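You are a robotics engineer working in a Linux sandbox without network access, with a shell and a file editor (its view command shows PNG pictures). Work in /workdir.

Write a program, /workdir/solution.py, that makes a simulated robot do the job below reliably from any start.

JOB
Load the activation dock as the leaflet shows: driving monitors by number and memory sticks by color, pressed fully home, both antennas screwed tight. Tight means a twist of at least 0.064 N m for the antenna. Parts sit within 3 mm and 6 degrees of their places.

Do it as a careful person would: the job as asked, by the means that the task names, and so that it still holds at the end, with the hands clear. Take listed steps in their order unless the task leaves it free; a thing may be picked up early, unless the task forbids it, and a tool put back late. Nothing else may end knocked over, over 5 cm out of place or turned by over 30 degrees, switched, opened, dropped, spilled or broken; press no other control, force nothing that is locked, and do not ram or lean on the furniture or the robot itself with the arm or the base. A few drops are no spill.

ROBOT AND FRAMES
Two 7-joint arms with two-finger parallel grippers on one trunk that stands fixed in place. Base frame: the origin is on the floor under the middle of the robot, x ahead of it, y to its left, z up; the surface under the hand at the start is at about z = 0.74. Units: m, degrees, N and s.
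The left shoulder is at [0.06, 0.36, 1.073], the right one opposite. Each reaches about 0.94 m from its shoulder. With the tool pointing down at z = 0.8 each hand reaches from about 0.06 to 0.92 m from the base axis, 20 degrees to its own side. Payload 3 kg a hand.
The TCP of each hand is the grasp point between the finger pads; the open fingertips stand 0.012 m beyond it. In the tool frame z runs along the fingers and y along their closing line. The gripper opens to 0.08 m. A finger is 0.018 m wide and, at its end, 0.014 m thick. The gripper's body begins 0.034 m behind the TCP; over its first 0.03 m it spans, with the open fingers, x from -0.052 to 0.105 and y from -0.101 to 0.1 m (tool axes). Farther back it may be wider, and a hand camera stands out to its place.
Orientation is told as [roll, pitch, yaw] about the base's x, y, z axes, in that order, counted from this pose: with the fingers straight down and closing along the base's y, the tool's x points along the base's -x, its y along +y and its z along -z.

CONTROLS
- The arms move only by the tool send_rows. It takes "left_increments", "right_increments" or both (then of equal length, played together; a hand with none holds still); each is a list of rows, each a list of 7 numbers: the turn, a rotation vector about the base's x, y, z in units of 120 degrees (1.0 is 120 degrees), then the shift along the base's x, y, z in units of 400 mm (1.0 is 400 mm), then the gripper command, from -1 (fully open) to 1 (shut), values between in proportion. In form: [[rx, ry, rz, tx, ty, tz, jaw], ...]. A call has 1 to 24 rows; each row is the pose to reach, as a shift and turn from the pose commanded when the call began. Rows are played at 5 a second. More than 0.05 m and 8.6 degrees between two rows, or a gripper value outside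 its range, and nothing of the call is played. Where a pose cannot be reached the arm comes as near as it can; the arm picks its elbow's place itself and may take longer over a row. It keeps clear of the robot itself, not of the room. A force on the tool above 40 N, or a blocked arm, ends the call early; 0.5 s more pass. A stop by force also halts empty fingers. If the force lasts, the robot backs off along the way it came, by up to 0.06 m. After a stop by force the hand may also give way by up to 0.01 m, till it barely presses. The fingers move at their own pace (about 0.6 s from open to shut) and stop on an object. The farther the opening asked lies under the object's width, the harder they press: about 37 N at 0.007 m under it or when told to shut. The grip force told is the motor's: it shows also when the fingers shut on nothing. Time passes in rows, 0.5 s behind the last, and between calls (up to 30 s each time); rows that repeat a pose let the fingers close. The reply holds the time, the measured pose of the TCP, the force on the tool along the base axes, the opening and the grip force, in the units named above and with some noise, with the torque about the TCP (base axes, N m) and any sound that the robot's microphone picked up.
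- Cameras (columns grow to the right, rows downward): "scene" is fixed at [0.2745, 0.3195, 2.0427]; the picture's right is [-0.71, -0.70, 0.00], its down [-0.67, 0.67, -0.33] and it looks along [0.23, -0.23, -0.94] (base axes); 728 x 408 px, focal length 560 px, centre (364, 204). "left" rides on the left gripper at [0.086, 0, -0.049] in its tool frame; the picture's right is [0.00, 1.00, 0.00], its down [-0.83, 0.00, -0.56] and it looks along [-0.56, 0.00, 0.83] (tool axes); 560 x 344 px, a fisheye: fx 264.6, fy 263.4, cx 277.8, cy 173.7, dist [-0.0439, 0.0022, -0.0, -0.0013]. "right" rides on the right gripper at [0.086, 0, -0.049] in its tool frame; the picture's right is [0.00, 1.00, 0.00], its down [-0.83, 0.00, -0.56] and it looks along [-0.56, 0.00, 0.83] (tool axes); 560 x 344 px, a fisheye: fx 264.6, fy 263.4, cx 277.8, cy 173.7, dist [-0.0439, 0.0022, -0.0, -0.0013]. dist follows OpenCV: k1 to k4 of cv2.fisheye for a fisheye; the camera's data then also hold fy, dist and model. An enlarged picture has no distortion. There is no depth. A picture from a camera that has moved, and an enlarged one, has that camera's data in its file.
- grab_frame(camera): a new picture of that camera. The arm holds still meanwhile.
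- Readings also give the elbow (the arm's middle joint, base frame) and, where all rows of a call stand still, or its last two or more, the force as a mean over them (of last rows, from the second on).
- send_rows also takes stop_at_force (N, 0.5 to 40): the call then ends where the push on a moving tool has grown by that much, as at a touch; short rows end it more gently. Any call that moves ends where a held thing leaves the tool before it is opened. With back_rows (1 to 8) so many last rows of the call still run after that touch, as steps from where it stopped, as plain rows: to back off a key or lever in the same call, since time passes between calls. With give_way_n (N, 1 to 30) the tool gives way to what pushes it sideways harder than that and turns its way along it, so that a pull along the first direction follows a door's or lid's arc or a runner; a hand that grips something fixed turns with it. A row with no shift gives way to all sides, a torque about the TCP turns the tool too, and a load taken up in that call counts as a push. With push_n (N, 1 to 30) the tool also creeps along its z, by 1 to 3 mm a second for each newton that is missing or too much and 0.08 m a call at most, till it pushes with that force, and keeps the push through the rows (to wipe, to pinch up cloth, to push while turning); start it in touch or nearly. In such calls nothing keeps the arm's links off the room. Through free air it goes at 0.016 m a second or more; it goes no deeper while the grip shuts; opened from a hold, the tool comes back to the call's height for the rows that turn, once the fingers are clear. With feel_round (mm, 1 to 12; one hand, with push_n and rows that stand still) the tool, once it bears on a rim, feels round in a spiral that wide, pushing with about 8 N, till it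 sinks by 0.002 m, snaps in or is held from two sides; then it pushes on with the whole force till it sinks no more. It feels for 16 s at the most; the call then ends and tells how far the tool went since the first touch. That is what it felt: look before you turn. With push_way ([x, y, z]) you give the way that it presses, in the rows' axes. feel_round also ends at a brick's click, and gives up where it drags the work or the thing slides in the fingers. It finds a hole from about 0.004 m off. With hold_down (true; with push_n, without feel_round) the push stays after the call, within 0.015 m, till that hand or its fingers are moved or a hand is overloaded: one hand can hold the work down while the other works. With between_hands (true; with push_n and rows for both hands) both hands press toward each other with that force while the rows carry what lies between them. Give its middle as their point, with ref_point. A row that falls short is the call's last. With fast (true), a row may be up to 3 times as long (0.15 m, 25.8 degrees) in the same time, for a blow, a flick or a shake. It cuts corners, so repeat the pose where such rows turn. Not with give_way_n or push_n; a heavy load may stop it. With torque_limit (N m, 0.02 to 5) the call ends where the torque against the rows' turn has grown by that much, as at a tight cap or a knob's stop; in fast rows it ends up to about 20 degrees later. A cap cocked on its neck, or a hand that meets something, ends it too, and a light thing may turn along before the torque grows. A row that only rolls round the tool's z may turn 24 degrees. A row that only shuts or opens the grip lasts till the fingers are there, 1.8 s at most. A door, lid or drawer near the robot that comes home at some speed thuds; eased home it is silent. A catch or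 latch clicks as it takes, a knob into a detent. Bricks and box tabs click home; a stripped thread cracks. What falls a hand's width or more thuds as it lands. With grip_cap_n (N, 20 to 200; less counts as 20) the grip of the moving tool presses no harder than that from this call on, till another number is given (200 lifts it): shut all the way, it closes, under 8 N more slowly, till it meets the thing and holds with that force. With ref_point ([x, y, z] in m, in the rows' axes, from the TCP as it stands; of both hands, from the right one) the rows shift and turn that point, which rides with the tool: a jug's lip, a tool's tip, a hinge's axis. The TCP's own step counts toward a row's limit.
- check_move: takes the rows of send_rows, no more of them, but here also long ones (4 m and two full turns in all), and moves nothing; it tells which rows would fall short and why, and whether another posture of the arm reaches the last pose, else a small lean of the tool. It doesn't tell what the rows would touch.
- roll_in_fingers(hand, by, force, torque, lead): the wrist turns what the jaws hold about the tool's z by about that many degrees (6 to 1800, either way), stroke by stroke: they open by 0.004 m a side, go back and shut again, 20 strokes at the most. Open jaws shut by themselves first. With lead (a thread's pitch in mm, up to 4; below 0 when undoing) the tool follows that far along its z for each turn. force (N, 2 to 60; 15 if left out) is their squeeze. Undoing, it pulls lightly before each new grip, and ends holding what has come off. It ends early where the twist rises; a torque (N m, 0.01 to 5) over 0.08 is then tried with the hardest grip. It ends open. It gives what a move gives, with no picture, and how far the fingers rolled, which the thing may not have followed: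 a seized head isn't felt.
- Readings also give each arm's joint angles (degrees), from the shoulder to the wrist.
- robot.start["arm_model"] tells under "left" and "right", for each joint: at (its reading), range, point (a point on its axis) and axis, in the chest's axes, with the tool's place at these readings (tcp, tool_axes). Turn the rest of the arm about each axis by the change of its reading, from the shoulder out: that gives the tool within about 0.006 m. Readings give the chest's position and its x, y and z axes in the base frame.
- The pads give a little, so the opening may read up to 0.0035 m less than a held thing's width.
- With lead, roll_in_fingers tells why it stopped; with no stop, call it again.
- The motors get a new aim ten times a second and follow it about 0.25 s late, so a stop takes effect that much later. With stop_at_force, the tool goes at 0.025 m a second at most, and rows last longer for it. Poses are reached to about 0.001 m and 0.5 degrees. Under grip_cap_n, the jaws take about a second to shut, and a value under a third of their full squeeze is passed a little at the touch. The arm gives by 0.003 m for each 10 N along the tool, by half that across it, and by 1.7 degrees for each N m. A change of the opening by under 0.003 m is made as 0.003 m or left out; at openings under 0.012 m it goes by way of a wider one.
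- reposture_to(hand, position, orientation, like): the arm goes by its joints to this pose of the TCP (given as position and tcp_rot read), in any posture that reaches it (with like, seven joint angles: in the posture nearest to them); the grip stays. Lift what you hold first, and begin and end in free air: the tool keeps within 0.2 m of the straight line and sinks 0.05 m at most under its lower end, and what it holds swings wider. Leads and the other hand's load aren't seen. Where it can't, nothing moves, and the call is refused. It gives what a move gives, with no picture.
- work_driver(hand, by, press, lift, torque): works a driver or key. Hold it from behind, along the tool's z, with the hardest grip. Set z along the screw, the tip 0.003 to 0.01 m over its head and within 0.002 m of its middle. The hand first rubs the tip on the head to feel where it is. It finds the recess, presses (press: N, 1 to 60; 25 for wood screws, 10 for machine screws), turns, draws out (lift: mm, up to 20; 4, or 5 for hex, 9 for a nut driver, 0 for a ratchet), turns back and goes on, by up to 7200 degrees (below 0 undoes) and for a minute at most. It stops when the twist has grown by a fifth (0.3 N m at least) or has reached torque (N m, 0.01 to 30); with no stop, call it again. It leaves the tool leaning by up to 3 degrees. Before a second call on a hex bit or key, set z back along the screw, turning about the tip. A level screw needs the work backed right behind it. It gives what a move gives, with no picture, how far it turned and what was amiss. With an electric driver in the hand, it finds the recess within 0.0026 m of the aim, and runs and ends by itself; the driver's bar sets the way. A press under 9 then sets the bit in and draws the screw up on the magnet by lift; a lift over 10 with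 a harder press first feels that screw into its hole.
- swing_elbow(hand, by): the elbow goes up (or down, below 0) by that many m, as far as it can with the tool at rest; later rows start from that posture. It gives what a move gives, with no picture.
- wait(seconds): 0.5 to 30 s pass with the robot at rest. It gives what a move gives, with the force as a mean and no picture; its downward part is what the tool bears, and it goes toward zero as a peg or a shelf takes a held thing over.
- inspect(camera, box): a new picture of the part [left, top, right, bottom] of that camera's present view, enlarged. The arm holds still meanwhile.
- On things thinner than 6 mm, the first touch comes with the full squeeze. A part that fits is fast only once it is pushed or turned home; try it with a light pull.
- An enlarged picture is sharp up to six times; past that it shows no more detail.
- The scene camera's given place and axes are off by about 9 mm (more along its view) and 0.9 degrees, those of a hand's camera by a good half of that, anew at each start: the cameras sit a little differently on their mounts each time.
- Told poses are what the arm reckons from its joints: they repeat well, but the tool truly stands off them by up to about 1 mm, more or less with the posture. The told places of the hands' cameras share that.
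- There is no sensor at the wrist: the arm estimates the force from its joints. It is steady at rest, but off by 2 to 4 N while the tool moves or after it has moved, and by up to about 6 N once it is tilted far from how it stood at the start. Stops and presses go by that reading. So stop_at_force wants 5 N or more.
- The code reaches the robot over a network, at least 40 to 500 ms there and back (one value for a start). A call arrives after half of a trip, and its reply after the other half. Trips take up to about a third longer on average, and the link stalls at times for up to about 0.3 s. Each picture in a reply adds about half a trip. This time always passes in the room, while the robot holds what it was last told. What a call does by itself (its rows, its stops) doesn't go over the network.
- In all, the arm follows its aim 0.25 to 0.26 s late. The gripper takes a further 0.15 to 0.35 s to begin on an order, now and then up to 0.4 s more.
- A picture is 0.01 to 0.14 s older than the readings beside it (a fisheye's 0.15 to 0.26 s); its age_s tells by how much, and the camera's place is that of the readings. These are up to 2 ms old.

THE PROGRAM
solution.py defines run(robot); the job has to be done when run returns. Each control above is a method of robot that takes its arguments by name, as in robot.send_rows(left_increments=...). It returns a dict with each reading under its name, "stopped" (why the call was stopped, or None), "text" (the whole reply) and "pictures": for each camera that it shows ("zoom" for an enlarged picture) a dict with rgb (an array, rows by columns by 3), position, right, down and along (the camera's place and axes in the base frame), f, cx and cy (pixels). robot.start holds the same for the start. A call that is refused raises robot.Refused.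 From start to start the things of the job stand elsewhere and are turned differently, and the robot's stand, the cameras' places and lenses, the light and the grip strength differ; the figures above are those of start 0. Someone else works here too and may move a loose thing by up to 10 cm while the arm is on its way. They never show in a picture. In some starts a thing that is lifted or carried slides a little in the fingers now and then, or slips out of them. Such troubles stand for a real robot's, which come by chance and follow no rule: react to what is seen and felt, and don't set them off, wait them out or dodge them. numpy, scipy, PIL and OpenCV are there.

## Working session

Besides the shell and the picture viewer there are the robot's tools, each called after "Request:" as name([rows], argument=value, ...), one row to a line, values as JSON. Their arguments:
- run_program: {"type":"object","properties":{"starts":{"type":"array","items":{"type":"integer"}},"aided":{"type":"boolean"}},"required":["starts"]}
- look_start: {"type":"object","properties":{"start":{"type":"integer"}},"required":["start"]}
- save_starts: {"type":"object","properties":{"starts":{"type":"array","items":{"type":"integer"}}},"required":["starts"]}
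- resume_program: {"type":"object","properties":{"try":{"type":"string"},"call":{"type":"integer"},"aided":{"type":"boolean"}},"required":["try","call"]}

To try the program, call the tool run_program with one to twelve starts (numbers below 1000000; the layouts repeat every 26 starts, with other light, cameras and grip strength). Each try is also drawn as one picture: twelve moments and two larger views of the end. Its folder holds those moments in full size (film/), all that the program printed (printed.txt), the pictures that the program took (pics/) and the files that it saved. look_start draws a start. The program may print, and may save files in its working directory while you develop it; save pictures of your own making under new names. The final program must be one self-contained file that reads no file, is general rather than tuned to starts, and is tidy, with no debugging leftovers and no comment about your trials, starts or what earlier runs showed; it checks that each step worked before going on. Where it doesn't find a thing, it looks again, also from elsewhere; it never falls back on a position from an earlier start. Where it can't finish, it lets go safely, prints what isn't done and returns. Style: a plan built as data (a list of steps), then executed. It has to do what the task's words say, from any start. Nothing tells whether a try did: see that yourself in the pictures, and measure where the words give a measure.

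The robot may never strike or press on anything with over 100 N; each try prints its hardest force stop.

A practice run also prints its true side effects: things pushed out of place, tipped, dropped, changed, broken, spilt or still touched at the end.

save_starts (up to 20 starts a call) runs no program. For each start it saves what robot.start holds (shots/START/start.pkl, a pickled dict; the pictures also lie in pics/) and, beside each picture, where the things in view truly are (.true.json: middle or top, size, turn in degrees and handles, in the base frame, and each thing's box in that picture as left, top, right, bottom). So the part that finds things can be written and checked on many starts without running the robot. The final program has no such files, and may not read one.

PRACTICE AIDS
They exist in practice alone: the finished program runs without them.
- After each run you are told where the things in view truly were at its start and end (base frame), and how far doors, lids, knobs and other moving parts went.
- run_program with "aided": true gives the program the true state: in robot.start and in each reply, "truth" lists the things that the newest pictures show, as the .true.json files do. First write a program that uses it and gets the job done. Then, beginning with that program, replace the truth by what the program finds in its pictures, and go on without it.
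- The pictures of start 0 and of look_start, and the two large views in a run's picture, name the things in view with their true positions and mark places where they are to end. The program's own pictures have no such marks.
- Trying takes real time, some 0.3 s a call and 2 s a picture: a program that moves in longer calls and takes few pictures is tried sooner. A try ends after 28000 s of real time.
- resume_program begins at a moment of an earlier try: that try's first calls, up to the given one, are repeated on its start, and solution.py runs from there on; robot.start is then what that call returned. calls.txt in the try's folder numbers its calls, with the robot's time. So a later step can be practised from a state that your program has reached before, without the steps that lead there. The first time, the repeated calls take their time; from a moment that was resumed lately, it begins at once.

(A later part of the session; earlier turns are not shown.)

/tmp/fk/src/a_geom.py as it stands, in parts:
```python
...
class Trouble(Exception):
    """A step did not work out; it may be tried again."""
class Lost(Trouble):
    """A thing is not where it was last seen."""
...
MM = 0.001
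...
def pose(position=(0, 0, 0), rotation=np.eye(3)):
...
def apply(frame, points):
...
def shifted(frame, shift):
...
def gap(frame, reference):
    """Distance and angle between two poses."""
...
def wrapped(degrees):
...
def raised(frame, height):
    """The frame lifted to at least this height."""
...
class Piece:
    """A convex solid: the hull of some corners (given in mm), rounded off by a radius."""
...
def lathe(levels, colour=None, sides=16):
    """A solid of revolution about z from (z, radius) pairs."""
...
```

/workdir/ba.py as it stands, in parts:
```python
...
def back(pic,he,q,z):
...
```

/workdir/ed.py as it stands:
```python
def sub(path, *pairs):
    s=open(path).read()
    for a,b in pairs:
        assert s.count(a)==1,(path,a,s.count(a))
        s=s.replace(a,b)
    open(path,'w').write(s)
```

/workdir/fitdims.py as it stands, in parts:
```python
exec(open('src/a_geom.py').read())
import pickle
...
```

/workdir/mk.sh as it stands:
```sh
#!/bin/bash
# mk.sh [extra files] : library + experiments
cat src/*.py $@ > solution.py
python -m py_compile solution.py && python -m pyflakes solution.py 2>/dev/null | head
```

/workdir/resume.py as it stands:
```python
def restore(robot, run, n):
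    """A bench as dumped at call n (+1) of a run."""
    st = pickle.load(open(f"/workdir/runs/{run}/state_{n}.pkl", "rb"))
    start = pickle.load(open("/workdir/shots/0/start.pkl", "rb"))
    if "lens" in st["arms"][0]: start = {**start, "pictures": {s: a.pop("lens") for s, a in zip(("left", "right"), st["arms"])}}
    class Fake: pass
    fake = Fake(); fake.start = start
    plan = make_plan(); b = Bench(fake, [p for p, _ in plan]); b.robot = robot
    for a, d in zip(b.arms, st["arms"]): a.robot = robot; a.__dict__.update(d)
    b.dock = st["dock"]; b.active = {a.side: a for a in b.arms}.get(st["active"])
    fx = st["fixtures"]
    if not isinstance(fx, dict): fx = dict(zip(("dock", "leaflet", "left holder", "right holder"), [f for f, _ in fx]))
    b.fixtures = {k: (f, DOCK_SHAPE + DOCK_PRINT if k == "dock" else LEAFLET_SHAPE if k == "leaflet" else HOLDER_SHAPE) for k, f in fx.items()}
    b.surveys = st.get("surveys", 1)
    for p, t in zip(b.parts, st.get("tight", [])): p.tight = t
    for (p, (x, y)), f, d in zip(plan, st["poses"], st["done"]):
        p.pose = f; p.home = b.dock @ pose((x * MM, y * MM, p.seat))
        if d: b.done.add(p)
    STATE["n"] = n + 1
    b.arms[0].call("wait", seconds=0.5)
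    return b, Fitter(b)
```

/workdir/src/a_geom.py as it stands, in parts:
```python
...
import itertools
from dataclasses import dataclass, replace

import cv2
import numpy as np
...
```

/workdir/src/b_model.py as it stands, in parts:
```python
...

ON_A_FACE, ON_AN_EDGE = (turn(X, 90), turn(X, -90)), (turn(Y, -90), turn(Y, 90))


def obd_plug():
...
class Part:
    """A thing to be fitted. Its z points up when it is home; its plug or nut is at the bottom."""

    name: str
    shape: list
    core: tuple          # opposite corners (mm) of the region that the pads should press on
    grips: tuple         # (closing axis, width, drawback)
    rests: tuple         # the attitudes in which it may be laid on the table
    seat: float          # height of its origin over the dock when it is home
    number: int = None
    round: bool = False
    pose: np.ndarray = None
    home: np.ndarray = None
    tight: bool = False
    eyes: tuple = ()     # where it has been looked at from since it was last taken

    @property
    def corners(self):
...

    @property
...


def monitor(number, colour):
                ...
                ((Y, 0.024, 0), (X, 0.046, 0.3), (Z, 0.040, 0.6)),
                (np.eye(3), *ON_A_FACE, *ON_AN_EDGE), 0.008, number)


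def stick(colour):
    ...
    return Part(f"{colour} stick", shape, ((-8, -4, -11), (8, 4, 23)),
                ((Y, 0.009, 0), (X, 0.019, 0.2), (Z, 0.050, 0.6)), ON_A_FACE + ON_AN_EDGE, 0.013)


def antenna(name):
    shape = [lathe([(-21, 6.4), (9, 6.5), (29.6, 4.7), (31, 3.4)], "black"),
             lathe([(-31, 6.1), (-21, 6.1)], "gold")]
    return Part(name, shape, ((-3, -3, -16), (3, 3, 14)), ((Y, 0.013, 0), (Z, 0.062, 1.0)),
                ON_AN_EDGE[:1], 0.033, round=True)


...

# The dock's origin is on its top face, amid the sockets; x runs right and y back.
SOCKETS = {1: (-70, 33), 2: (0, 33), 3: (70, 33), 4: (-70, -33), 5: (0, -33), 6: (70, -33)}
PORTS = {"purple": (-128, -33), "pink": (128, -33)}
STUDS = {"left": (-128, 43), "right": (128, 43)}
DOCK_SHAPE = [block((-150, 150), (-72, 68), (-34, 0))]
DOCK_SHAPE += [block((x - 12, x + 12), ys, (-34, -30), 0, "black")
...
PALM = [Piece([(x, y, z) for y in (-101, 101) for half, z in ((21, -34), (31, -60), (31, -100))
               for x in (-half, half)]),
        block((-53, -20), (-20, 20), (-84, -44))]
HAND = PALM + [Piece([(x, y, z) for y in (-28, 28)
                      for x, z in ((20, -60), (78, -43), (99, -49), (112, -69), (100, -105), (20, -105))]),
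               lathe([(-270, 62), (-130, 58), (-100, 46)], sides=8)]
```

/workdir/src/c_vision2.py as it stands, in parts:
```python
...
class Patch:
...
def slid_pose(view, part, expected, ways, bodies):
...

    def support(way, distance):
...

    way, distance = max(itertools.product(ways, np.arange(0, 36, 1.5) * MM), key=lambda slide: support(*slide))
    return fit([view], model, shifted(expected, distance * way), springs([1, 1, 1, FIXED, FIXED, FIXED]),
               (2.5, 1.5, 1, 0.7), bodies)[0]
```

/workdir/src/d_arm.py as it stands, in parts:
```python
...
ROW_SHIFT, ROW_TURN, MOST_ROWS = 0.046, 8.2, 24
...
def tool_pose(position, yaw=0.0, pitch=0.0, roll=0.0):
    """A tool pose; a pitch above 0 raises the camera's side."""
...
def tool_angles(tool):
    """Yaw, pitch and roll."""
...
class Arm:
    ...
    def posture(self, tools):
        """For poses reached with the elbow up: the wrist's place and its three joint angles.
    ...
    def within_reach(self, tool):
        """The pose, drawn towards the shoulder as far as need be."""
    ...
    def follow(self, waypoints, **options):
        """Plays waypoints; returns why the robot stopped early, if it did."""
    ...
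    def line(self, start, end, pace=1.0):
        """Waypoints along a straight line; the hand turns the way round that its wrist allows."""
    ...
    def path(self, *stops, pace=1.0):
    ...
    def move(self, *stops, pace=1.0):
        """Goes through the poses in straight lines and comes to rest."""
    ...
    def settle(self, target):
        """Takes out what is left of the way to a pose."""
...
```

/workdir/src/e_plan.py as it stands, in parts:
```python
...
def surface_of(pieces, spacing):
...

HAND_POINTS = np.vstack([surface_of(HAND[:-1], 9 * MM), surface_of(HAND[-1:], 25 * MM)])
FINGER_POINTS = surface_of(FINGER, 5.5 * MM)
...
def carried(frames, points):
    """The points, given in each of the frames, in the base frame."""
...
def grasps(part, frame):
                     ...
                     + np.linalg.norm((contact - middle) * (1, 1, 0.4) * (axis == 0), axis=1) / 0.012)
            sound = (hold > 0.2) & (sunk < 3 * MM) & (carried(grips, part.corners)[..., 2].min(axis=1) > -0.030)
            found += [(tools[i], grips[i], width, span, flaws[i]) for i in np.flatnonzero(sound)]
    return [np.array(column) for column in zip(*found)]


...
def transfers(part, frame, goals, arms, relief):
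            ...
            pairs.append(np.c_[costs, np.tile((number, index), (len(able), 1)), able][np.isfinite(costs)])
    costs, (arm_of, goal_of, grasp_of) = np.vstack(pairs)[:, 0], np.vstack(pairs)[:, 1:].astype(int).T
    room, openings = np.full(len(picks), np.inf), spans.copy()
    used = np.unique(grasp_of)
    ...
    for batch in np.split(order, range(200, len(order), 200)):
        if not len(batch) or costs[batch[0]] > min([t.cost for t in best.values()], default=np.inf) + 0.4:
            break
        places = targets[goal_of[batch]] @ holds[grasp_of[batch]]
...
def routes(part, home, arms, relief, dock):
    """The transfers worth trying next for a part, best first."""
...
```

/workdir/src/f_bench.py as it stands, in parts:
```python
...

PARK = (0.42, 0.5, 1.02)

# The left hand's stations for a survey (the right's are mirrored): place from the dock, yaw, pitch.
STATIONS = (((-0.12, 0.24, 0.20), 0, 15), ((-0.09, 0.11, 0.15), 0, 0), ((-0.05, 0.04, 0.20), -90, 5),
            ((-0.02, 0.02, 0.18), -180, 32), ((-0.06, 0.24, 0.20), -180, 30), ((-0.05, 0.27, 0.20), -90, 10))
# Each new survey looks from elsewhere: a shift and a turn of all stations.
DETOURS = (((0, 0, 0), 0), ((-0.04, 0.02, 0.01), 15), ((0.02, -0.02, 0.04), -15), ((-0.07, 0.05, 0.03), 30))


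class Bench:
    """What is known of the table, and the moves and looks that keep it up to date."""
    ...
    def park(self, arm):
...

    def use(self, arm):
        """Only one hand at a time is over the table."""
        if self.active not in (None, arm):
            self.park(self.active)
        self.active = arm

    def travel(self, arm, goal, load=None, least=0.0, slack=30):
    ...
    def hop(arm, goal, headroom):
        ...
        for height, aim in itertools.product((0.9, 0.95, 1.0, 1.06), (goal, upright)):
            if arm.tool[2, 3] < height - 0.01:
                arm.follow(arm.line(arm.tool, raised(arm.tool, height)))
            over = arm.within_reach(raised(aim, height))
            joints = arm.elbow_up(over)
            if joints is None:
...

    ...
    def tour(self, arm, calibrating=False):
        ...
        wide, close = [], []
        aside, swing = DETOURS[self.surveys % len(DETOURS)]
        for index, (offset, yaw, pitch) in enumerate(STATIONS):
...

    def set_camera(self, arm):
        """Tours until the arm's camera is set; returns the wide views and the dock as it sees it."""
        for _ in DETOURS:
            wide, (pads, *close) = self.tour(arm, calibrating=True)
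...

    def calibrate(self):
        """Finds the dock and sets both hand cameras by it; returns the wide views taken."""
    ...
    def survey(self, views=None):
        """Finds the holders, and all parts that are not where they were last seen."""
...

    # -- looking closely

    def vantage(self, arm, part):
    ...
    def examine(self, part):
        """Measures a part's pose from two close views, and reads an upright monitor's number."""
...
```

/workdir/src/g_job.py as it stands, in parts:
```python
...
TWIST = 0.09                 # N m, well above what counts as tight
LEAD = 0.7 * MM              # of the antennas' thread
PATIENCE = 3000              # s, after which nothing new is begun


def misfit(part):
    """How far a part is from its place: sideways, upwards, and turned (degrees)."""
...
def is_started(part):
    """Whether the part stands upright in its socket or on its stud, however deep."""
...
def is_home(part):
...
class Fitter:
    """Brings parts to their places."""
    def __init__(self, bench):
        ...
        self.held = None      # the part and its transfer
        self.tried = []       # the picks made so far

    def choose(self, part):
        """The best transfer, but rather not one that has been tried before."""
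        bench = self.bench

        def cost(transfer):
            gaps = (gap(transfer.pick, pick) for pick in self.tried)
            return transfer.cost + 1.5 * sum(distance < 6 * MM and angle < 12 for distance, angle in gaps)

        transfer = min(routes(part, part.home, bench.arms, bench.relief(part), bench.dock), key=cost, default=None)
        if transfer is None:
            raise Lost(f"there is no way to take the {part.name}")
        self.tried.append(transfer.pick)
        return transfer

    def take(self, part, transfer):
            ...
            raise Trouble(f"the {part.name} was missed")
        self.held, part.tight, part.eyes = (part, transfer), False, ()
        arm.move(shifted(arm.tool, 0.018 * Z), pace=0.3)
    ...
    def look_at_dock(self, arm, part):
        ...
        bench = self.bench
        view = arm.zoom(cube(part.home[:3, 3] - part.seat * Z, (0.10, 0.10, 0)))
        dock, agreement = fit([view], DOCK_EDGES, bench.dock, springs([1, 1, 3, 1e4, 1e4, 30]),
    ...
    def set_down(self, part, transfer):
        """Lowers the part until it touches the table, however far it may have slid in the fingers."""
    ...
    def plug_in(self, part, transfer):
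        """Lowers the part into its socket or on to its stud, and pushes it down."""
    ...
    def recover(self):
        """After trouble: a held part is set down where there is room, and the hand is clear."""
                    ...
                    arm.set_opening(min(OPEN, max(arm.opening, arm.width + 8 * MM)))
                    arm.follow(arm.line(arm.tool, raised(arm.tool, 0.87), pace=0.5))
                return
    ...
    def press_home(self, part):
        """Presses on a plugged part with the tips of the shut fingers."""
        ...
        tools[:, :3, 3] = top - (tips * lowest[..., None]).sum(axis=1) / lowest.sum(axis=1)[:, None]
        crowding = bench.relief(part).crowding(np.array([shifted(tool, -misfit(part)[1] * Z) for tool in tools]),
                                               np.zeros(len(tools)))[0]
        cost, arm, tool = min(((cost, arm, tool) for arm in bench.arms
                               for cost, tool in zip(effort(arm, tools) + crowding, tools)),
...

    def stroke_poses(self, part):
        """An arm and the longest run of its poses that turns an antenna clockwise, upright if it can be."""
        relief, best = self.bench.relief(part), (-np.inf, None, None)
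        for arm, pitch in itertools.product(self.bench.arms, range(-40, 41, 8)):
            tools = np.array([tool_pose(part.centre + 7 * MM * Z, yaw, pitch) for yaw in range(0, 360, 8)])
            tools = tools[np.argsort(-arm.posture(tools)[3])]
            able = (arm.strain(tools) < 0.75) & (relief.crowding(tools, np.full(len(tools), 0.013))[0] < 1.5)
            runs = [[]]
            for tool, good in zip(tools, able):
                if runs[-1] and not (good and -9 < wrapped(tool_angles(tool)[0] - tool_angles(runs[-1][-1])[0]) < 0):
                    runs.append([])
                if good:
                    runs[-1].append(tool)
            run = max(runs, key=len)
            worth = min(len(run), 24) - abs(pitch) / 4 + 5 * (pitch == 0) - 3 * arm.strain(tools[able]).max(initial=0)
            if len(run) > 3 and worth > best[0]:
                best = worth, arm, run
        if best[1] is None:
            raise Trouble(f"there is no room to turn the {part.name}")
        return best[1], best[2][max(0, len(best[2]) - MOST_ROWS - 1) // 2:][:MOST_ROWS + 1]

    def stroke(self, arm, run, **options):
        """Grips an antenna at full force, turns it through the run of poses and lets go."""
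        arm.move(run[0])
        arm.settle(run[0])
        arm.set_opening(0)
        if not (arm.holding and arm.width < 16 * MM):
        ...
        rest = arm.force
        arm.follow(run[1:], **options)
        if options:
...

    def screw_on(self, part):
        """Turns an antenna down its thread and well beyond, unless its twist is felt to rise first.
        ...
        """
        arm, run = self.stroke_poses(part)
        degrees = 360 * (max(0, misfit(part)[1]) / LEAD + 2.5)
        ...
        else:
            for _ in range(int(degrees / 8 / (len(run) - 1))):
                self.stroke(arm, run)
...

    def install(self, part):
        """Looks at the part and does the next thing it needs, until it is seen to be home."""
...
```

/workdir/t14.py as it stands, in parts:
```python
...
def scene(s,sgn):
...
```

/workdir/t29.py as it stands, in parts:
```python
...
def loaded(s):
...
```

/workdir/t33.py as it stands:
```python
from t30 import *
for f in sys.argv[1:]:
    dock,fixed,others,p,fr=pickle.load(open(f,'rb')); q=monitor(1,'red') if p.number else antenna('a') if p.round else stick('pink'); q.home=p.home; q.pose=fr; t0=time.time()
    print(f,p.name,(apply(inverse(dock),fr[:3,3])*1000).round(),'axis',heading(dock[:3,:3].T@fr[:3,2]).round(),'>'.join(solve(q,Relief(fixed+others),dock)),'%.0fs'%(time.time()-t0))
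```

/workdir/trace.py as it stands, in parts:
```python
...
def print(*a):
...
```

```bash
cd /workdir && cat t30.py fake.py ex.py t14.py | head -220
```

```text
# dropped parts: can the planner get them home?
from t14 import *
from fake import Rob
def drop(rng,dock,fixed,others,p,near,sd):
    rel=Relief(fixed+others)
    for k in range(4000):
        att=[turn(X,90),turn(X,-90),turn(X,90),turn(Y,90),np.eye(3)][rng.integers(5 if p.number else 4 if not p.round else 2)]
        f=pose(near+rng.normal(0,sd+k*2e-5,3),turn(Z,rng.uniform(0,360))@att); pts=apply(f,surface_of(p.shape,3*MM))
        base=rel.under(f[:3,3],0); f[2,3]+=base-pts[:,2].min(); pts=apply(f,surface_of(p.shape,3*MM))
        if base<0.7745 and rel.headroom(pts,1)>-0.2*MM and f[0,3]>dock[0,3]-0.25 and f[1,3]<dock[1,3]+0.33: return f
def solve(p,rel,dock):
    o=[]
    for k in range(4):
        R=routes(p,p.home,arms,rel,dock)
        R=[t for t in R[:10] if all(t.arm.elbow_up(shifted(tool, lift * Z)) is not None for tool in (t.pick, t.place) for lift in (0, 0.04))]
        if not R: o.append('NONE'); break
        t=R[0]; a,b=tool_angles(t.pick)[1],tool_angles(t.place)[1]
        o.append(f"{t.arm.side[0]}{t.cost:.1f}w{t.width*1000:.0f}({a:.0f},{b:.0f})"); p.pose=t.goal
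        if np.linalg.norm(t.goal[:3,3]-p.home[:3,3])<1e-4: break
    return o
if __name__=='__main__':
  seed=int(sys.argv[1]); which=list(map(int,sys.argv[2].split(','))); rng=np.random.default_rng(seed); n=bad=0
  for s in range(26):
    dock,fixed,parts=scene(s,1 if seed%2 else -1)
    for i in which:
        p=parts[i]; p0=p.pose; others=[(q.home if j<i else q.pose,q.shape) for j,q in enumerate(parts) if q is not p]
        u=rng.random(); f=p.pose=drop(rng,dock,fixed,others,p,p0[:3,3]*u+(1-u)*p.home[:3,3],0.025); t0=time.time()
        o=solve(p,Relief(fixed+others),dock); n+=1; fail=o[-1]=='NONE' or len(o)==4; bad+=fail
        if fail or len(sys.argv)>3: print(s,p.name,(apply(inverse(dock),f[:3,3])*1000).round().astype(int),'dockx%.2f'%dock[0,3],'up',f[2,:3].round(),'>'.join(o),'%.0fs'%(time.time()-t0),flush=True)
        if fail: pickle.dump((dock,fixed,others,p,f),open(f'/tmp/no_{seed}_{s}_{i}.pkl','wb'))
        p.pose=p0
  print(bad,'of',n)
import dev
from t14 import *
from collections import Counter
class Ref(Exception): pass
class Rob:
    Refused=Ref
    def __init__(s,layout,sgn,slip,seed):
        s.start=load(layout); s.rd={k:v for k,v in s.start.items() if k!='pictures'}; s.t=0; s.C=Counter(); s.rng=np.random.default_rng(seed); s.slip=slip
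        s.ch={a:Chain(s.start['arm_model'][a],s.start['chest position']) for a in('left','right')}
        s.q={a:np.radians(s.start[a+'_joint angles']) for a in s.ch}; s.cmd={a:s.ch[a].forward(s.q[a])[0] for a in s.ch}
        s.w={a:0.08 for a in s.ch}; s.held=None; s.dock,s.fixed,s.parts=scene(layout,sgn); s.true={p:p.pose for p in s.parts}; s.low=9; s.log=[]; s.countdown=None
    def out(s,text='',stopped=None,**k):
        for a in s.ch:
            T=s.ch[a].forward(s.q[a])[0]; h=bool(s.held and s.held[0]==a)
            s.rd.update({a+'_position':T[:3,3],a+'_tcp_rot':tool_angles(T)[::-1],a+'_joint angles':np.degrees(s.q[a]),a+'_width':s.w[a],a+'_grasp_force':20*h})
        s.t+=0.3; return {**s.rd,'time_s':s.t,'text':text,'stopped':stopped,**k}
    def links(s,a):
        c=s.ch[a]; q=s.q[a]; fr=np.eye(4); P=[]
        for p,ax,d in zip(c.points,c.axes,q-c.zero):
            P.append(apply(fr,p)); R=turn(ax,np.degrees(d)); fr=fr@pose(p-R@p,R)
        P=np.array(P); pts=np.array([P[3],P[4],(P[3]+P[4])/2]); 
        over=np.array([s.rel.under(p+np.array([[0,0,0],[.04,0,0],[-.04,0,0],[0,.04,0],[0,-.04,0]]),11).max() if p[0]>s.dock[0,3]-0.31 else 0.3 for p in pts])
        return (pts[:,2]-0.07-over).min()
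    def drop(s,p,near):
        rel=Relief(s.fixed+[(f,q.shape) for q,f in s.true.items() if q is not p])
        for k in range(2000):
            att=[turn(X,90),turn(X,-90),turn(X,90),turn(Y,90),np.eye(3)][s.rng.integers(5 if p.number else 4 if not p.round else 2)]
            f=pose(near+s.rng.normal(0,0.02+k*1e-4,3),turn(Z,s.rng.uniform(0,360))@att); pts=apply(f,surface_of(p.shape,3*MM))
            base=rel.under(f[:3,3],0); f[2,3]+=base-pts[:,2].min(); pts=apply(f,surface_of(p.shape,3*MM))
            if base<0.7745 and rel.headroom(pts,1)>-0.2*MM and f[0,3]>s.dock[0,3]-0.25 and f[1,3]<s.dock[1,3]+0.33: s.true[p]=f; return
    def send_rows(s,**k):
        a='left' if 'left_increments' in k else 'right'; rows=np.array(k[a+'_increments']); c=s.ch[a]; base=s.cmd[a]; text=''; s.C['rows']+=1
        d=np.diff(np.vstack([np.zeros(7),rows]),axis=0)
        if (np.linalg.norm(d[:,3:6],axis=1)*0.4>0.05).any() or (np.degrees(((RR:=Rotation.from_rotvec(np.radians(120*np.vstack([np.zeros(3),rows[:,:3]]))))[1:]*RR[:-1].inv()).magnitude())>8.6).any(): s.C['REFUSED']+=1; raise Ref('row steps')
        for r in rows:
            G=nudged(base,np.r_[r[3:6]*0.4,np.radians(r[:3]*120)]); s.cmd[a]=G; s.t+=0.2
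            for _ in range(2): s.q[a]=np.clip(s.q[a]+c.step(s.q[a],G),*c.ranges.T)
            T=c.forward(s.q[a])[0]
            if gap(T,G)[0]>0.005 or gap(T,G)[1]>2: text='out of reach'
            if s.held and s.countdown is not None and len(rows)>8:
                s.countdown-=1
                if s.countdown<0:
                    p=s.held[1]; s.held=None; s.countdown=None; s.drop(p,T[:3,3]); s.cmd[a]=T; s.C['slip']+=1; return s.out(stopped='the held thing left the tool')
        s.low=min(s.low,s.links(a)); o=(1-rows[-1,6])/2*0.08; s.t+=0.5; s.C['short']+=bool(text)
        if s.held and s.held[0]==a:
            if o>s.w[a]+0.002:
                p=s.held[1]; f=T@s.held[2]; s.held=None; s.w[a]=o
                if gap(f,p.home)[0]<0.02: s.true[p]=f if not p.round else shifted(p.home,0.004*Z*(not s.screwing)); s.true[p]=p.home if not p.round else s.true[p]
                elif np.abs(f[2,:3]).max()>0.98 and (p.number or abs(f[2,2])<0.5): s.true[p]=f
                else: s.drop(p,f[:3,3])
        else:
            if o<s.w[a]-0.003 and s.want and np.linalg.norm(s.true[s.want[0]][:3,3]-T[:3,3])<0.03 and o<s.want[1]:
                p=s.want[0]; s.held=(a,p,inverse(T)@s.true[p]); s.w[a]=s.want[1]; s.countdown=s.rng.integers(2,10) if s.rng.random()<s.slip and not s.screwing else None
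            else: s.w[a]=o
        if 'push_n' in k: text+=' snap'
        return s.out(text)
    def reposture_to(s,hand,position,orientation,like):
        G=tool_pose(position,*orientation[::-1]); q=np.radians(like); c=s.ch[hand]
        for _ in range(4): q=q+c.step(q,G)
        P=np.array([c.forward(x)[0][:3,3] for x in np.linspace(s.q[hand],q,30)]); u=P[-1]-P[0]; t=np.clip((P-P[0])@u/(u@u+1e-9),0,1)
        if np.linalg.norm(P-P[0]-t[:,None]*u,axis=1).max()>0.2 or P[:,2].min()<min(P[0,2],P[-1,2])-0.05: s.C['hopref']+=1; raise Ref('swing')
        s.q[hand]=q; s.cmd[hand]=G; s.t+=3; s.C['hop'+'L'*bool(s.held)]+=1; return s.out()
    def roll_in_fingers(s,**k): s.t+=5; return s.out(stopped='twist',**{'fingers rolled':10})
def simulate(layout,sgn,slip,seed):
    r=Rob(layout,sgn,slip,seed); r.want=None; r.screwing=False; msgs=[]
    dev.print=lambda *a:msgs.append(str(a[0]))
    b=Bench(r,r.parts); f=Fitter(b); b.dock=r.dock; r.rel=Relief(r.fixed)
    for a in b.arms: a.offsets=[np.zeros(3)]; b.park(a)
    b.readings.update(r.out())
    class V: pass
    def zoom(s,*a): v=V(); v.tool=s.tool; v.eye=(s.tool@CAMERA)[:3,3]; return v
    Arm.zoom=Arm.snap=zoom
    def survey(views=None):
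        for a in sorted(b.arms,key=lambda a:a is not b.active): b.tour(a)
        b.surveys+=1; r.t+=15
        for p in r.parts: p.pose=r.true[p]
    b.survey=survey
    dev.fit=lambda views,m,start,*a:(start,1.0)
    dev.refine=lambda views,st,p,bodies:(r.true[p],1.0 if gap(st,r.true[p])[0]<0.035 else 0)
    dev.search=lambda views,c,p,bodies:(p.pose,0)
    dev.read_number=lambda views,fr:(cur[0].number,fr); dev.plug_end=lambda v,fr,*a:fr
    survey(); b.fixtures={i:x for i,x in enumerate(r.fixed)}
    take=f.take; so=f.screw_on
    def tk(p,t): r.want=(p,t.width); r.screwing=False; r.C['pick']+=1; take(p,t)
    def sc(p): r.want=(p,0.013); r.screwing=True; so(p); r.true[p]=p.home; p.tight=True
    f.take=tk; f.screw_on=sc; cur=[None]
    for rnd in range(2):
        for p in r.parts: cur[0]=p; f.install(p)
    miss=[p for p in r.parts if p not in b.done]
    return r,b,miss,msgs
if __name__=='__main__':
    sgn,slip=int(sys.argv[1]),float(sys.argv[2]); seed=int(sys.argv[3])
    for s in (map(int,sys.argv[4:]) if len(sys.argv)>4 else range(26)):
        t0=time.time(); r,b,miss,msgs=simulate(s,sgn,slip,seed*100+s)
        print(s,'t%.0f'%r.t,'low%.0f'%(r.low*1000),*[f'{k}{v}' for k,v in r.C.items() if v and k!='rows'],[p.name for p in miss] or '',dict(Counter(m[:45] for m in msgs if 'slipped' not in m)) or '',flush=True)
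        for p in miss: pickle.dump((s,r.parts.index(p),r.dock,r.fixed,r.parts),open(f'/tmp/miss_{s}_{sgn}_{seed}_{r.parts.index(p)}.pkl','wb'))
from dev import *
from pc import *
class Fake: pass
def bench_at(run,n):
    st=pickle.load(open(f'runs/{run}/state_{n}.pkl','rb')); start=pickle.load(open('shots/0/start.pkl','rb'))
    start={**start,'pictures':{s:a.pop('lens') for s,a in zip(('left','right'),st['arms'])}}
    fake=Fake(); fake.start=start; plan=make_plan(); b=Bench(fake,[p for p,_ in plan])
    for a,d in zip(b.arms,st['arms']): a.__dict__.update(d)
    b.dock=st['dock']; b.active={a.side:a for a in b.arms}.get(st['active'])
    b.fixtures={k:(f,DOCK_SHAPE+DOCK_PRINT if k=='dock' else LEAFLET_SHAPE if k=='leaflet' else HOLDER_SHAPE) for k,f in st['fixtures'].items()}
    for (p,(x,y)),f,d in zip(plan,st['poses'],st['done']):
        p.pose=f; p.home=b.dock@pose((x*MM,y*MM,p.seat))
        if d: b.done.add(p)
    return b
def view_at(b,path,arm=None,opening=OPEN):
    a=arm or b.active; v=View(picture(path),opening); v.adjust(a.white,a.mount,a.shift); return v
def examines(pattern,name):
    for f in sorted(glob.glob(f'runs/{pattern}/trace.txt')):
        run=f.split('/')[1]
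        if run=='022_start7': continue
        I=index(run)
        for l in open(f):
            m=re.match(r'\[\d+ c(\d+)\] examine (\S+ \S+) . a=\S+ \[(.*?)\] err=\[(.*?)\] tilt=(\S+)/(\S+)',l)
            if m and name in m[2]:
                n=int(m[1]); b=bench_at(run,n); part=next(p for p in b.parts if p.name==m[2])
                ks=sorted(k for k in I if k<=n+1)[-2:]
                yield run,n,b,part,[view_at(b,I[k]) for k in ks],(np.array(m[3].split(),float)-np.array(m[4].split(),float))*MM,float(m[6])
from dev import *
from tr import truth
from sheet import load
import json
DK=json.load(open('docks.json'))
class Fake: pass
r=Fake(); r.start=load(0); arms=[Arm(r,s,dict(r.start)) for s in('left','right')]
def scene(s,sgn):
    T=truth(s); dock=flat_pose(*DK[str(s)][:2],0.774,-90)
    fixed=[(dock,DOCK_SHAPE+NEIGHBOUR_SHAPE)]; parts=[]
    for t in T:
        f=flat_pose(*t['centre'],t['yaw']) if 'centre' in t else None
        if t['name']=='plug-in holder': fixed.append((f,HOLDER_SHAPE))
        if t['name']=='leaflet': fixed.append((f@pose((0,-0.0965,-0.133)),LEAFLET_SHAPE))
    M=sorted([t for t in T if t['name']=='driving monitor'],key=lambda t:-t['tilt']+sgn*t['centre'][0])
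    for i,t in enumerate(M):
        p=monitor(i+1,'red'); p.pose=flat_pose(*t['centre'],t['yaw'])@pose(rotation=turn(X,sgn*t['tilt'])); k=(i*sgn+(sgn<0)*5)%6+1
        p.home=dock@pose((*np.array(SOCKETS[k])*MM,p.seat)); parts.append(p)
    for t in T:
        left=t.get('centre',[0,0])[1]>dock[1,3]
        if t['name']=='memory stick':
            p=stick('pink' if left else 'purple'); p.home=dock@pose((*np.array(PORTS['pink' if left else 'purple'])*MM,p.seat)); p.pose=flat_pose(*t['centre'],t['yaw']); parts.append(p)
    for t in T:
        left=t.get('centre',[0,0])[1]>dock[1,3]
        if t['name']=='antenna':
            p=antenna('antenna'); p.home=dock@pose((*np.array(STUDS['left' if left else 'right'])*MM,p.seat)); p.pose=flat_pose(*t['centre'],t['yaw']); parts.append(p)
    return dock,fixed,parts
if __name__=='__main__':
  sgn=int(sys.argv[1])
  for s in (map(int,sys.argv[2:]) if len(sys.argv)>2 else range(26)):
    dock,fixed,parts=scene(s,sgn); out=[]; t0=time.time()
    for p in parts:
        o=[]
        for k in range(4):
            rel=Relief(fixed+[(q.pose,q.shape) for q in parts if q is not p])
            R=routes(p,p.home,arms,rel,dock)
            if not R: o.append('NONE'); break
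            t=R[0]; place=t.goal@inverse(t.grip); a,b=tool_angles(t.pick)[1],tool_angles(place)[1]
            o.append(f"{t.arm.side[0]}{t.cost:.1f}"+(f"({a:.0f},{b:.0f})" if abs(a)+abs(b)>1 else '')); p.pose=t.goal
            if np.linalg.norm(t.goal[:3,3]-p.home[:3,3])<1e-4: break
        p.pose=p.home; out.append(p.name[0]+':'+'>'.join(o))
    print(s,*out,'%.0fs'%(time.time()-t0),flush=True)
```

```bash
cd /workdir && cp -r src /tmp/src_before_tidy && python - <<'E'
from ed import sub
sub('src/b_model.py',
 ('''    seat: float          # height of its origin over the dock when it is home
''','''    slot: tuple          # where its origin belongs, in the dock's frame (mm)
'''),
 ('''(np.eye(3), *ON_A_FACE, *ON_AN_EDGE), 0.008, number)''','''(np.eye(3), *ON_A_FACE, *ON_AN_EDGE), (*SOCKETS[number], 8), number)'''),
 ('''                ((Y, 0.009, 0), (X, 0.019, 0.2), (Z, 0.050, 0.6)), ON_A_FACE + ON_AN_EDGE, 0.013)''',
  '''                ((Y, 0.009, 0), (X, 0.019, 0.2), (Z, 0.050, 0.6)),
                ON_A_FACE + ON_AN_EDGE, (*PORTS[colour], 13))'''),
 ('def antenna(name):','def antenna(side):'),
 ('''    return Part(name, shape, ((-3, -3, -16), (3, 3, 14)), ((Y, 0.013, 0), (Z, 0.062, 1.0)),
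                ON_AN_EDGE[:1], 0.033, round=True)''','''    return Part(f"{side} antenna", shape, ((-3, -3, -16), (3, 3, 14)),
                ((Y, 0.013, 0), (Z, 0.062, 1.0)), ON_AN_EDGE[:1], (*STUDS[side], 33), round=True)'''),
 ('''# The dock's origin is on its top face, amid the sockets; x runs right and y back.
SOCKETS = {1: (-70, 33), 2: (0, 33), 3: (70, 33), 4: (-70, -33), 5: (0, -33), 6: (70, -33)}
PORTS = {"purple": (-128, -33), "pink": (128, -33)}
STUDS = {"left": (-128, 43), "right": (128, 43)}
DOCK_SHAPE''','''DOCK_SHAPE'''),
 ('''

ON_A_FACE, ON_AN_EDGE =''','''
# The dock's origin is on its top face, amid the sockets; x runs right and y back (mm).
SOCKETS = {1: (-70, 33), 2: (0, 33), 3: (70, 33), 4: (-70, -33), 5: (0, -33), 6: (70, -33)}
PORTS = {"purple": (-128, -33), "pink": (128, -33)}
STUDS = {"left": (-128, 43), "right": (128, 43)}
MONITOR_COLOURS = {1: "red", 2: "yellow", 3: "blue", 4: "white", 5: "green", 6: "orange"}

ON_A_FACE, ON_AN_EDGE ='''),
 ('''HAND = PALM + [Piece([(x, y, z) for y in (-28, 28)
                      for x, z in ((20, -60), (78, -43), (99, -49), (112, -69), (100, -105), (20, -105))]),
               lathe([(-270, 62), (-130, 58), (-100, 46)], sides=8)]''',
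  '''CAMERA_HOUSING = Piece([(x, y, z) for y in (-28, 28) for x, z in (
    (20, -60), (78, -43), (99, -49), (112, -69), (100, -105), (20, -105))])
WRIST = lathe([(-270, 62), (-130, 58), (-100, 46)], sides=8)'''),
)
sub('src/e_plan.py',
 ('np.vstack([surface_of(HAND[:-1], 9 * MM), surface_of(HAND[-1:], 25 * MM)])','np.vstack([surface_of([*PALM, CAMERA_HOUSING], 9 * MM), surface_of([WRIST], 25 * MM)])'),
 ('''            sound = (hold > 0.2) & (sunk < 3 * MM) & (carried(grips, part.corners)[..., 2].min(axis=1) > -0.030)
''','''            clear_of_palm = carried(grips, part.corners)[..., 2].min(axis=1) > -0.030
            sound = (hold > 0.2) & (sunk < 3 * MM) & clear_of_palm
'''),
 ('''    costs, (arm_of, goal_of, grasp_of) = np.vstack(pairs)[:, 0], np.vstack(pairs)[:, 1:].astype(int).T
''','''    pairs = np.vstack(pairs)
    costs, (arm_of, goal_of, grasp_of) = pairs[:, 0], pairs[:, 1:].astype(int).T
'''),
 ('''        if not len(batch) or costs[batch[0]] > min([t.cost for t in best.values()], default=np.inf) + 0.4:
''','''        cheapest = min((transfer.cost for transfer in best.values()), default=np.inf)
        if not len(batch) or costs[batch[0]] > cheapest + 0.4:
'''),
)
sub('src/c_vision2.py',
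 ('''    way, distance = max(itertools.product(ways, np.arange(0, 36, 1.5) * MM), key=lambda slide: support(*slide))
''','''    slides = itertools.product(ways, np.arange(0, 36, 1.5) * MM)
    way, distance = max(slides, key=lambda slide: support(*slide))
'''))
sub('src/f_bench.py',
 ('''            if arm.tool[2, 3] < height - 0.01:
                arm.follow(arm.line(arm.tool, raised(arm.tool, height)))
''','''            if arm.tool[2, 3] < height - 0.01:
                arm.follow(arm.path(arm.tool, raised(arm.tool, CLEAR_HEIGHT),
                                    arm.within_reach(raised(arm.tool, height))))
'''),
 ('''PARK = (0.42, 0.5, 1.02)
''','''PARK = (0.42, 0.5, 1.02)
CLEAR_HEIGHT = 0.88      # a hand this high is clear of all parts
'''),
 ('''STATIONS = (((-0.12, 0.24, 0.20), 0, 15), ((-0.09, 0.11, 0.15), 0, 0), ((-0.05, 0.04, 0.20), -90, 5),
            ((-0.02, 0.02, 0.18), -180, 32), ((-0.06, 0.24, 0.20), -180, 30), ((-0.05, 0.27, 0.20), -90, 10))
''','''STATIONS = (((-0.12, 0.24, 0.20), 0, 15), ((-0.09, 0.11, 0.15), 0, 0),
            ((-0.05, 0.04, 0.20), -90, 5), ((-0.02, 0.02, 0.18), -180, 32),
            ((-0.06, 0.24, 0.20), -180, 30), ((-0.05, 0.27, 0.20), -90, 10))
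'''),
 ('''DETOURS = (((0, 0, 0), 0), ((-0.04, 0.02, 0.01), 15), ((0.02, -0.02, 0.04), -15), ((-0.07, 0.05, 0.03), 30))
''','''VARIATIONS = (((0, 0, 0), 0), ((-0.04, 0.02, 0.01), 15),
              ((0.02, -0.02, 0.04), -15), ((-0.07, 0.05, 0.03), 30))
'''),
 ('DETOURS[self.surveys % len(DETOURS)]','VARIATIONS[self.surveys % len(VARIATIONS)]'),
 ('for _ in DETOURS:','for _ in VARIATIONS:'),
 ('''    # -- looking closely
''','''    def take_stock(self):
        """Sets the cameras, finds all things and works out where each part belongs."""
        self.survey(self.calibrate())
        while self.surveys < 3 and (len(self.fixtures) < 4 or any(p.pose is None for p in self.parts)):
            self.survey()
        for part in self.parts:
            part.home = self.dock @ pose(np.array(part.slot) * MM)

    # -- looking closely
'''),
 ('''    def use(self, arm):
        """Only one hand at a time is over the table."""
        if self.active not in (None, arm):
            self.park(self.active)
        self.active = arm
''','''    def clear_hands(self):
        if self.active:
            self.park(self.active)

    def use(self, arm):
        """Only one hand at a time is over the table."""
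        if self.active is not arm:
            self.clear_hands()
        self.active = arm
'''),
)
src=open('src/g_job.py').read()
i=src.index('    def install(self, part):')
src=src[:i]+'''    def advance(self, part):
        """Does the next thing that a part needs, given where it has just been seen."""
        if is_started(part) and part.round:
            self.screw_on(part)
        elif is_started(part) and not part.pressed:
            self.press_home(part)
        else:
            transfer = self.choose(part)
            self.take(part, transfer)
            self.searches = 0
            if gap(transfer.goal, part.home)[0] < MM:
                self.plug_in(part, transfer)
            else:
                self.set_down(part, transfer)

    def install(self, part):
        """Looks at the part and works on it in turn, until it is seen to be home."""
        bench, lost, self.searches = self.bench, False, 0
        bench.done.discard(part)
        for _ in range(MOST_ATTEMPTS):
            self.searches += lost
            if self.searches > MOST_SEARCHES or bench.readings["time_s"] > PATIENCE:
                return
            try:
                if lost:
                    bench.survey()
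                bench.examine(part)
                if misfit(part)[0] < 8 * MM and not is_started(part):
                    bench.examine(part)
                lost = False
                if is_home(part) and (part.tight or not part.round):
                    bench.done.add(part)
                    return
                self.advance(part)
            except Trouble as trouble:
                print(trouble)
                lost = isinstance(trouble, Lost)
                self.recover()


# ---------------------------------------------------------------- the plan

@dataclass
class Step:
    title: str
    action: Callable
    arguments: tuple = ()


def make_parts():
    """The parts in the leaflet's order."""
    return [*itertools.starmap(monitor, MONITOR_COLOURS.items()), *map(stick, PORTS), *map(antenna, STUDS)]


def make_plan(bench, fitter):
    return [Step("look over the table", bench.take_stock),
            *(Step(f"fit {part.name}", fitter.install, (part,)) for part in bench.parts),
            *(Step(f"check {part.name}", fitter.install, (part,)) for part in bench.parts),
            Step("clear the hands", bench.clear_hands)]


def run(robot):
    bench = Bench(robot, make_parts())
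    fitter = Fitter(bench)
    for step in make_plan(bench, fitter):
        try:
            step.action(*step.arguments)
        except Trouble as trouble:
            print(f"Could not {step.title}: {trouble}")
            fitter.recover()
            break
    missing = [part.name for part in bench.parts if part not in bench.done]
    print("Not done: " + ", ".join(missing) if missing else "The dock is loaded.")
'''
open('src/g_job.py','w').write(src)
sub('src/a_geom.py',('from dataclasses import dataclass, replace\n','from dataclasses import dataclass, replace\nfrom typing import Callable\n'))
sub('src/b_model.py',('    tight: bool = False\n','    pressed: bool = False    # by the fingertips, since it was last taken\n    tight: bool = False\n'))
sub('src/g_job.py',
 ('PATIENCE = 3000              # s, after which nothing new is begun\n','PATIENCE = 3000              # s, after which nothing new is begun\nMOST_ATTEMPTS = 12           # looks and handlings of one part in one step\nMOST_SEARCHES = 3            # surveys in a row for a lost part\n'),
 ('''        self.tried = []       # the picks made so far
''','''        self.tried = []       # the picks made so far
        self.searches = 0     # surveys since a part was last taken
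'''),
 ('''            return transfer.cost + 1.5 * sum(distance < 6 * MM and angle < 12 for distance, angle in gaps)

        transfer = min(routes(part, part.home, bench.arms, bench.relief(part), bench.dock), key=cost, default=None)
        if transfer is None:
            raise Lost(f"there is no way to take the {part.name}")
''','''            repeats = sum(distance < 6 * MM and angle < 12 for distance, angle in gaps)
            return transfer.cost + 1.5 * repeats

        options = routes(part, part.home, bench.arms, bench.relief(part), bench.dock)
        if not options:
            raise Lost(f"there is no way to take the {part.name}")
        transfer = min(options, key=cost)
'''),
 ('self.held, part.tight, part.eyes = (part, transfer), False, ()','self.held = part, transfer\n        part.pressed, part.tight, part.eyes = False, False, ()'),
 ('part.home[:3, 3] - part.seat * Z','part.home[:3, 3] - part.slot[2] * MM * Z'),
 ('''        bench = self.bench
        top = apply(''','''        bench, part.pressed = self.bench, True
        top = apply('''),
 ('''        crowding = bench.relief(part).crowding(np.array([shifted(tool, -misfit(part)[1] * Z) for tool in tools]),
                                               np.zeros(len(tools)))[0]
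''','''        ends = np.array([shifted(tool, -misfit(part)[1] * Z) for tool in tools])
        crowding, _ = bench.relief(part).crowding(ends, np.zeros(len(tools)))
'''),
 ('''        """An arm and the longest run of its poses that turns an antenna clockwise, upright if it can be."""
        relief, best = self.bench.relief(part), (-np.inf, None, None)
        for arm, pitch in itertools.product(self.bench.arms, range(-40, 41, 8)):
            tools = np.array([tool_pose(part.centre + 7 * MM * Z, yaw, pitch) for yaw in range(0, 360, 8)])
            tools = tools[np.argsort(-arm.posture(tools)[3])]
            able = (arm.strain(tools) < 0.75) & (relief.crowding(tools, np.full(len(tools), 0.013))[0] < 1.5)
            runs = [[]]
            for tool, good in zip(tools, able):
                if runs[-1] and not (good and -9 < wrapped(tool_angles(tool)[0] - tool_angles(runs[-1][-1])[0]) < 0):
                    runs.append([])
                if good:
                    runs[-1].append(tool)
            run = max(runs, key=len)
            worth = min(len(run), 24) - abs(pitch) / 4 + 5 * (pitch == 0) - 3 * arm.strain(tools[able]).max(initial=0)
            if len(run) > 3 and worth > best[0]:
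                best = worth, arm, run
        if best[1] is None:
            raise Trouble(f"there is no room to turn the {part.name}")
        return best[1], best[2][max(0, len(best[2]) - MOST_ROWS - 1) // 2:][:MOST_ROWS + 1]

    def stroke(self, arm, run, **options):
        """Grips an antenna at full force, turns it through the run of poses and lets go."""
        arm.move(run[0])
        arm.settle(run[0])
''','''        """An arm and its longest clockwise sweep of poses round an antenna, upright if it can be."""
        relief, options = self.bench.relief(part), []
        yaws = np.arange(0, 360, STROKE_STEP)
        for arm, pitch in itertools.product(self.bench.arms, range(-40, 41, 8)):
            tools = np.array([tool_pose(part.centre + 7 * MM * Z, yaw, pitch) for yaw in yaws])
            strain = arm.strain(tools)
            able = (strain < 0.75) & (relief.crowding(tools, np.full(len(tools), 0.013))[0] < 1.5)
            sweeps = [[]]
            for index in np.argsort(-arm.posture(tools)[3]):
                if sweeps[-1] and not (able[index] and (sweeps[-1][-1] - index) % len(yaws) == 1):
                    sweeps.append([])
                if able[index]:
                    sweeps[-1].append(index)
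            sweep = tools[max(sweeps, key=len)]
            if len(sweep) > 3:
                worth = (min(len(sweep), MOST_ROWS) - abs(pitch) / 4 + 5 * (pitch == 0)
                         - 3 * strain[able].max())
                options.append((worth, arm, sweep))
        if not options:
            raise Trouble(f"there is no room to turn the {part.name}")
        _, arm, sweep = max(options, key=lambda option: option[0])
        return arm, list(sweep[max(0, len(sweep) - MOST_ROWS - 1) // 2:][:MOST_ROWS + 1])

    def stroke(self, arm, sweep, **options):
        """Grips an antenna at full force, turns it through the sweep and lets go."""
        arm.move(sweep[0])
        arm.settle(sweep[0])
'''),
 ('arm.follow(run[1:], **options)','arm.follow(sweep[1:], **options)'),
 ('LEAD = 0.7 * MM              # of the antennas\' thread\n','LEAD = 0.7 * MM              # of the antennas\' thread\nSTROKE_STEP = 8              # degrees between the poses of a stroke\n'),
 ('raised(arm.tool, 0.87)','raised(arm.tool, CLEAR_HEIGHT)'),
)
s=open('src/g_job.py').read()
a=s.index('    def screw_on'); b=s.index('    def advance')
body=s[a:b].replace('arm, run = ','arm, sweep = ').replace('run[','sweep[').replace('(run)','(sweep)').replace('arm, run','arm, sweep').replace('degrees / 8 /','degrees / STROKE_STEP /')
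open('src/g_job.py','w').write(s[:a]+body+s[b:])
sub('ex.py',("plan=make_plan(); b=Bench(fake,[p for p,_ in plan])","b=Bench(fake,make_parts())"),("for (p,(x,y)),f,d in zip(plan,","for p,f,d in zip(b.parts,"),("pose((x*MM,y*MM,p.seat))","pose(np.array(p.slot)*MM)"))
sub('resume.py',("plan = make_plan(); b = Bench(fake, [p for p, _ in plan])","b = Bench(fake, make_parts())"),("for (p, (x, y)), f, d in zip(plan,","for p, f, d in zip(b.parts,"),("pose((x * MM, y * MM, p.seat))","pose(np.array(p.slot) * MM)"))
s=open('t14.py').read().replace('p.seat','p.slot[2]*MM').replace("antenna('antenna')","antenna('left' if left else 'right')"); open('t14.py','w').write(s)
s=open('t33.py').read().replace("antenna('a')","antenna('left')"); open('t33.py','w').write(s)
E
./mk.sh; grep -n "HAND\b" src/*.py *.py | grep -v solution | head; sed -n '/def screw_on/,/def advance/p' src/g_job.py; cat dev.py | head -20; awk 'length>108 {print FILENAME": "FNR": "length}' src/*.py
```

```text
    def screw_on(self, part):
        """Turns an antenna down its thread and well beyond, unless its twist is felt to rise first.

        A leaning hand cannot feel the twist. But the full grip slips only far above what counts as
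        tight, so an antenna that was down already is tight once it has had those further turns.
        """
        arm, sweep = self.stroke_poses(part)
        degrees = 360 * (max(0, misfit(part)[1]) / LEAD + 2.5)
        lift = (part.corners[:, 2].max() + 0.02) * Z
        self.bench.travel(arm, shifted(sweep[0], lift), slack=12)
        arm.set_opening(0.026)
        arm.settle(shifted(sweep[0], lift))
        if arm.lower(sweep[0]) > 3 * MM:
            raise Trouble(f"the hand met something on its way down to the {part.name}")
        self.stroke(arm, sweep, push_n=5, push_way=[0, 0, -1])
        felt = False
        if tilt(sweep[0]) < 1:
            arm.move(sweep[len(sweep) // 2])
            felt = self.roll(arm, degrees)
        else:
            for _ in range(int(degrees / STROKE_STEP / (len(sweep) - 1))):
                self.stroke(arm, sweep)
        arm.move(shifted(arm.tool, lift), pace=0.4)
        part.tight, part.pose = felt or is_home(part), part.home

    def advance(self, part):
import glob,pickle,sys,time,os
for f in sorted(glob.glob('/workdir/src/*.py')): exec(open(f).read())
from mont import mont
np.set_printoptions(suppress=True,linewidth=200,precision=2)
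def overlay(view,items,scale=1,raw=True):
    im=np.ascontiguousarray(np.clip(view.image*190,0,255).astype(np.uint8)[:,:,::-1])
    if scale!=1: im=cv2.resize(im,None,fx=scale,fy=scale,interpolation=cv2.INTER_CUBIC)
    for frame,pieces in items:
        for p in pieces:
            pts,_=p.outline(apply(inverse(frame),view.eye),0.7*MM)
            for q in view.pixels(apply(frame,pts)):
                if abs(q).max()<5000: cv2.circle(im,tuple(int(round(c)) for c in (q+0.5)*scale-0.5),0,(0,255,255) if p.colour!='black' else (255,255,0),-1)
    return im
```

```bash
cd /workdir && python - <<'E'
from ed import sub
sub('src/g_job.py',('''        bench.done.discard(part)
        for _ in range(MOST_ATTEMPTS):''','''        for _ in range(MOST_ATTEMPTS):'''),
('''                return
            try:
                if lost:''','''                return
            bench.done.discard(part)
            try:
                if lost:'''))
E
cat > t36.py <<'E'
from t14 import *
import dev, re, textwrap
old=open('/tmp/src_before_tidy/g_job.py').read()
a=old.index('    def stroke_poses'); b=old.index('    def stroke(self')
exec(textwrap.dedent(old[a:b]).replace('def stroke_poses','def old_sp'))
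for s in range(0,26,2):
    dock,fixed,parts=scene(s,1)
    for p in parts: p.pose=p.home
    b=Bench(r,parts); b.dock=dock; b.fixtures=dict(enumerate(fixed)); f=Fitter(b)
    for p in parts[-2:]:
        a1,s1=f.stroke_poses(p); a2,s2=old_sp(f,p)
        print(s,a1.side,len(s1),tool_angles(s1[0]).round(),a1 is a2 and np.allclose(s1,s2))
E
python t36.py; sed -i 's/dev.read_number=/dev.slid_pose=lambda v,p,e,*a:e; dev.read_number=/' fake.py; time python fake.py 1 0.25 3 0 3 12 20 23
```

```text
0 left 25 [24.  0.  0.] True
0 left 25 [40.  0.  0.] True
2 right 25 [168.   0.   0.] True
2 left 25 [40.  0.  0.] True
4 left 25 [16.  0.  0.] True
4 left 25 [32.  0.  0.] True
6 left 25 [16.  0.  0.] True
6 left 25 [32.  0.  0.] True
8 left 25 [24.  0.  0.] True
8 left 25 [40.  0.  0.] True
10 right 25 [160.   0.   0.] True
10 left 25 [32.  0.  0.] True
12 left 5 [ -8. -24.  -0.] True
12 left 25 [40.  0.  0.] True
14 right 25 [160.   0.   0.] True
14 left 25 [32.  0.  0.] True
16 right 25 [160.   0.   0.] True
16 left 25 [32.  0.  0.] True
18 left 25 [16.  0.  0.] True
18 left 25 [32.  0.  0.] True
20 right 25 [160.   0.   0.] True
20 left 25 [32.  0.  0.] True
22 right 25 [152.   0.   0.] True
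22 left 25 [32.  0.  0.] True
24 right 21 [104.  -8.   0.] True
24 left 25 [40.  0.  0.] True
0 t765 low102 hop13 pick14  
3 t1454 low81 hop30 pick20 hopL3 slip4  
12 t2353 low97 hop50 pick31 slip10 hopL4 hopref7  
20 t1851 low87 pick30 hop35 hopref3 hopL5 slip8  
23 t1694 low76 hop26 pick23 hopref1 hopL4 slip5  
real	4m25.800s
user	5m3.699s
sys	0m4.786s
```

```bash
cd /workdir && ./mk.sh trace.py
```

```text
(no output)
```

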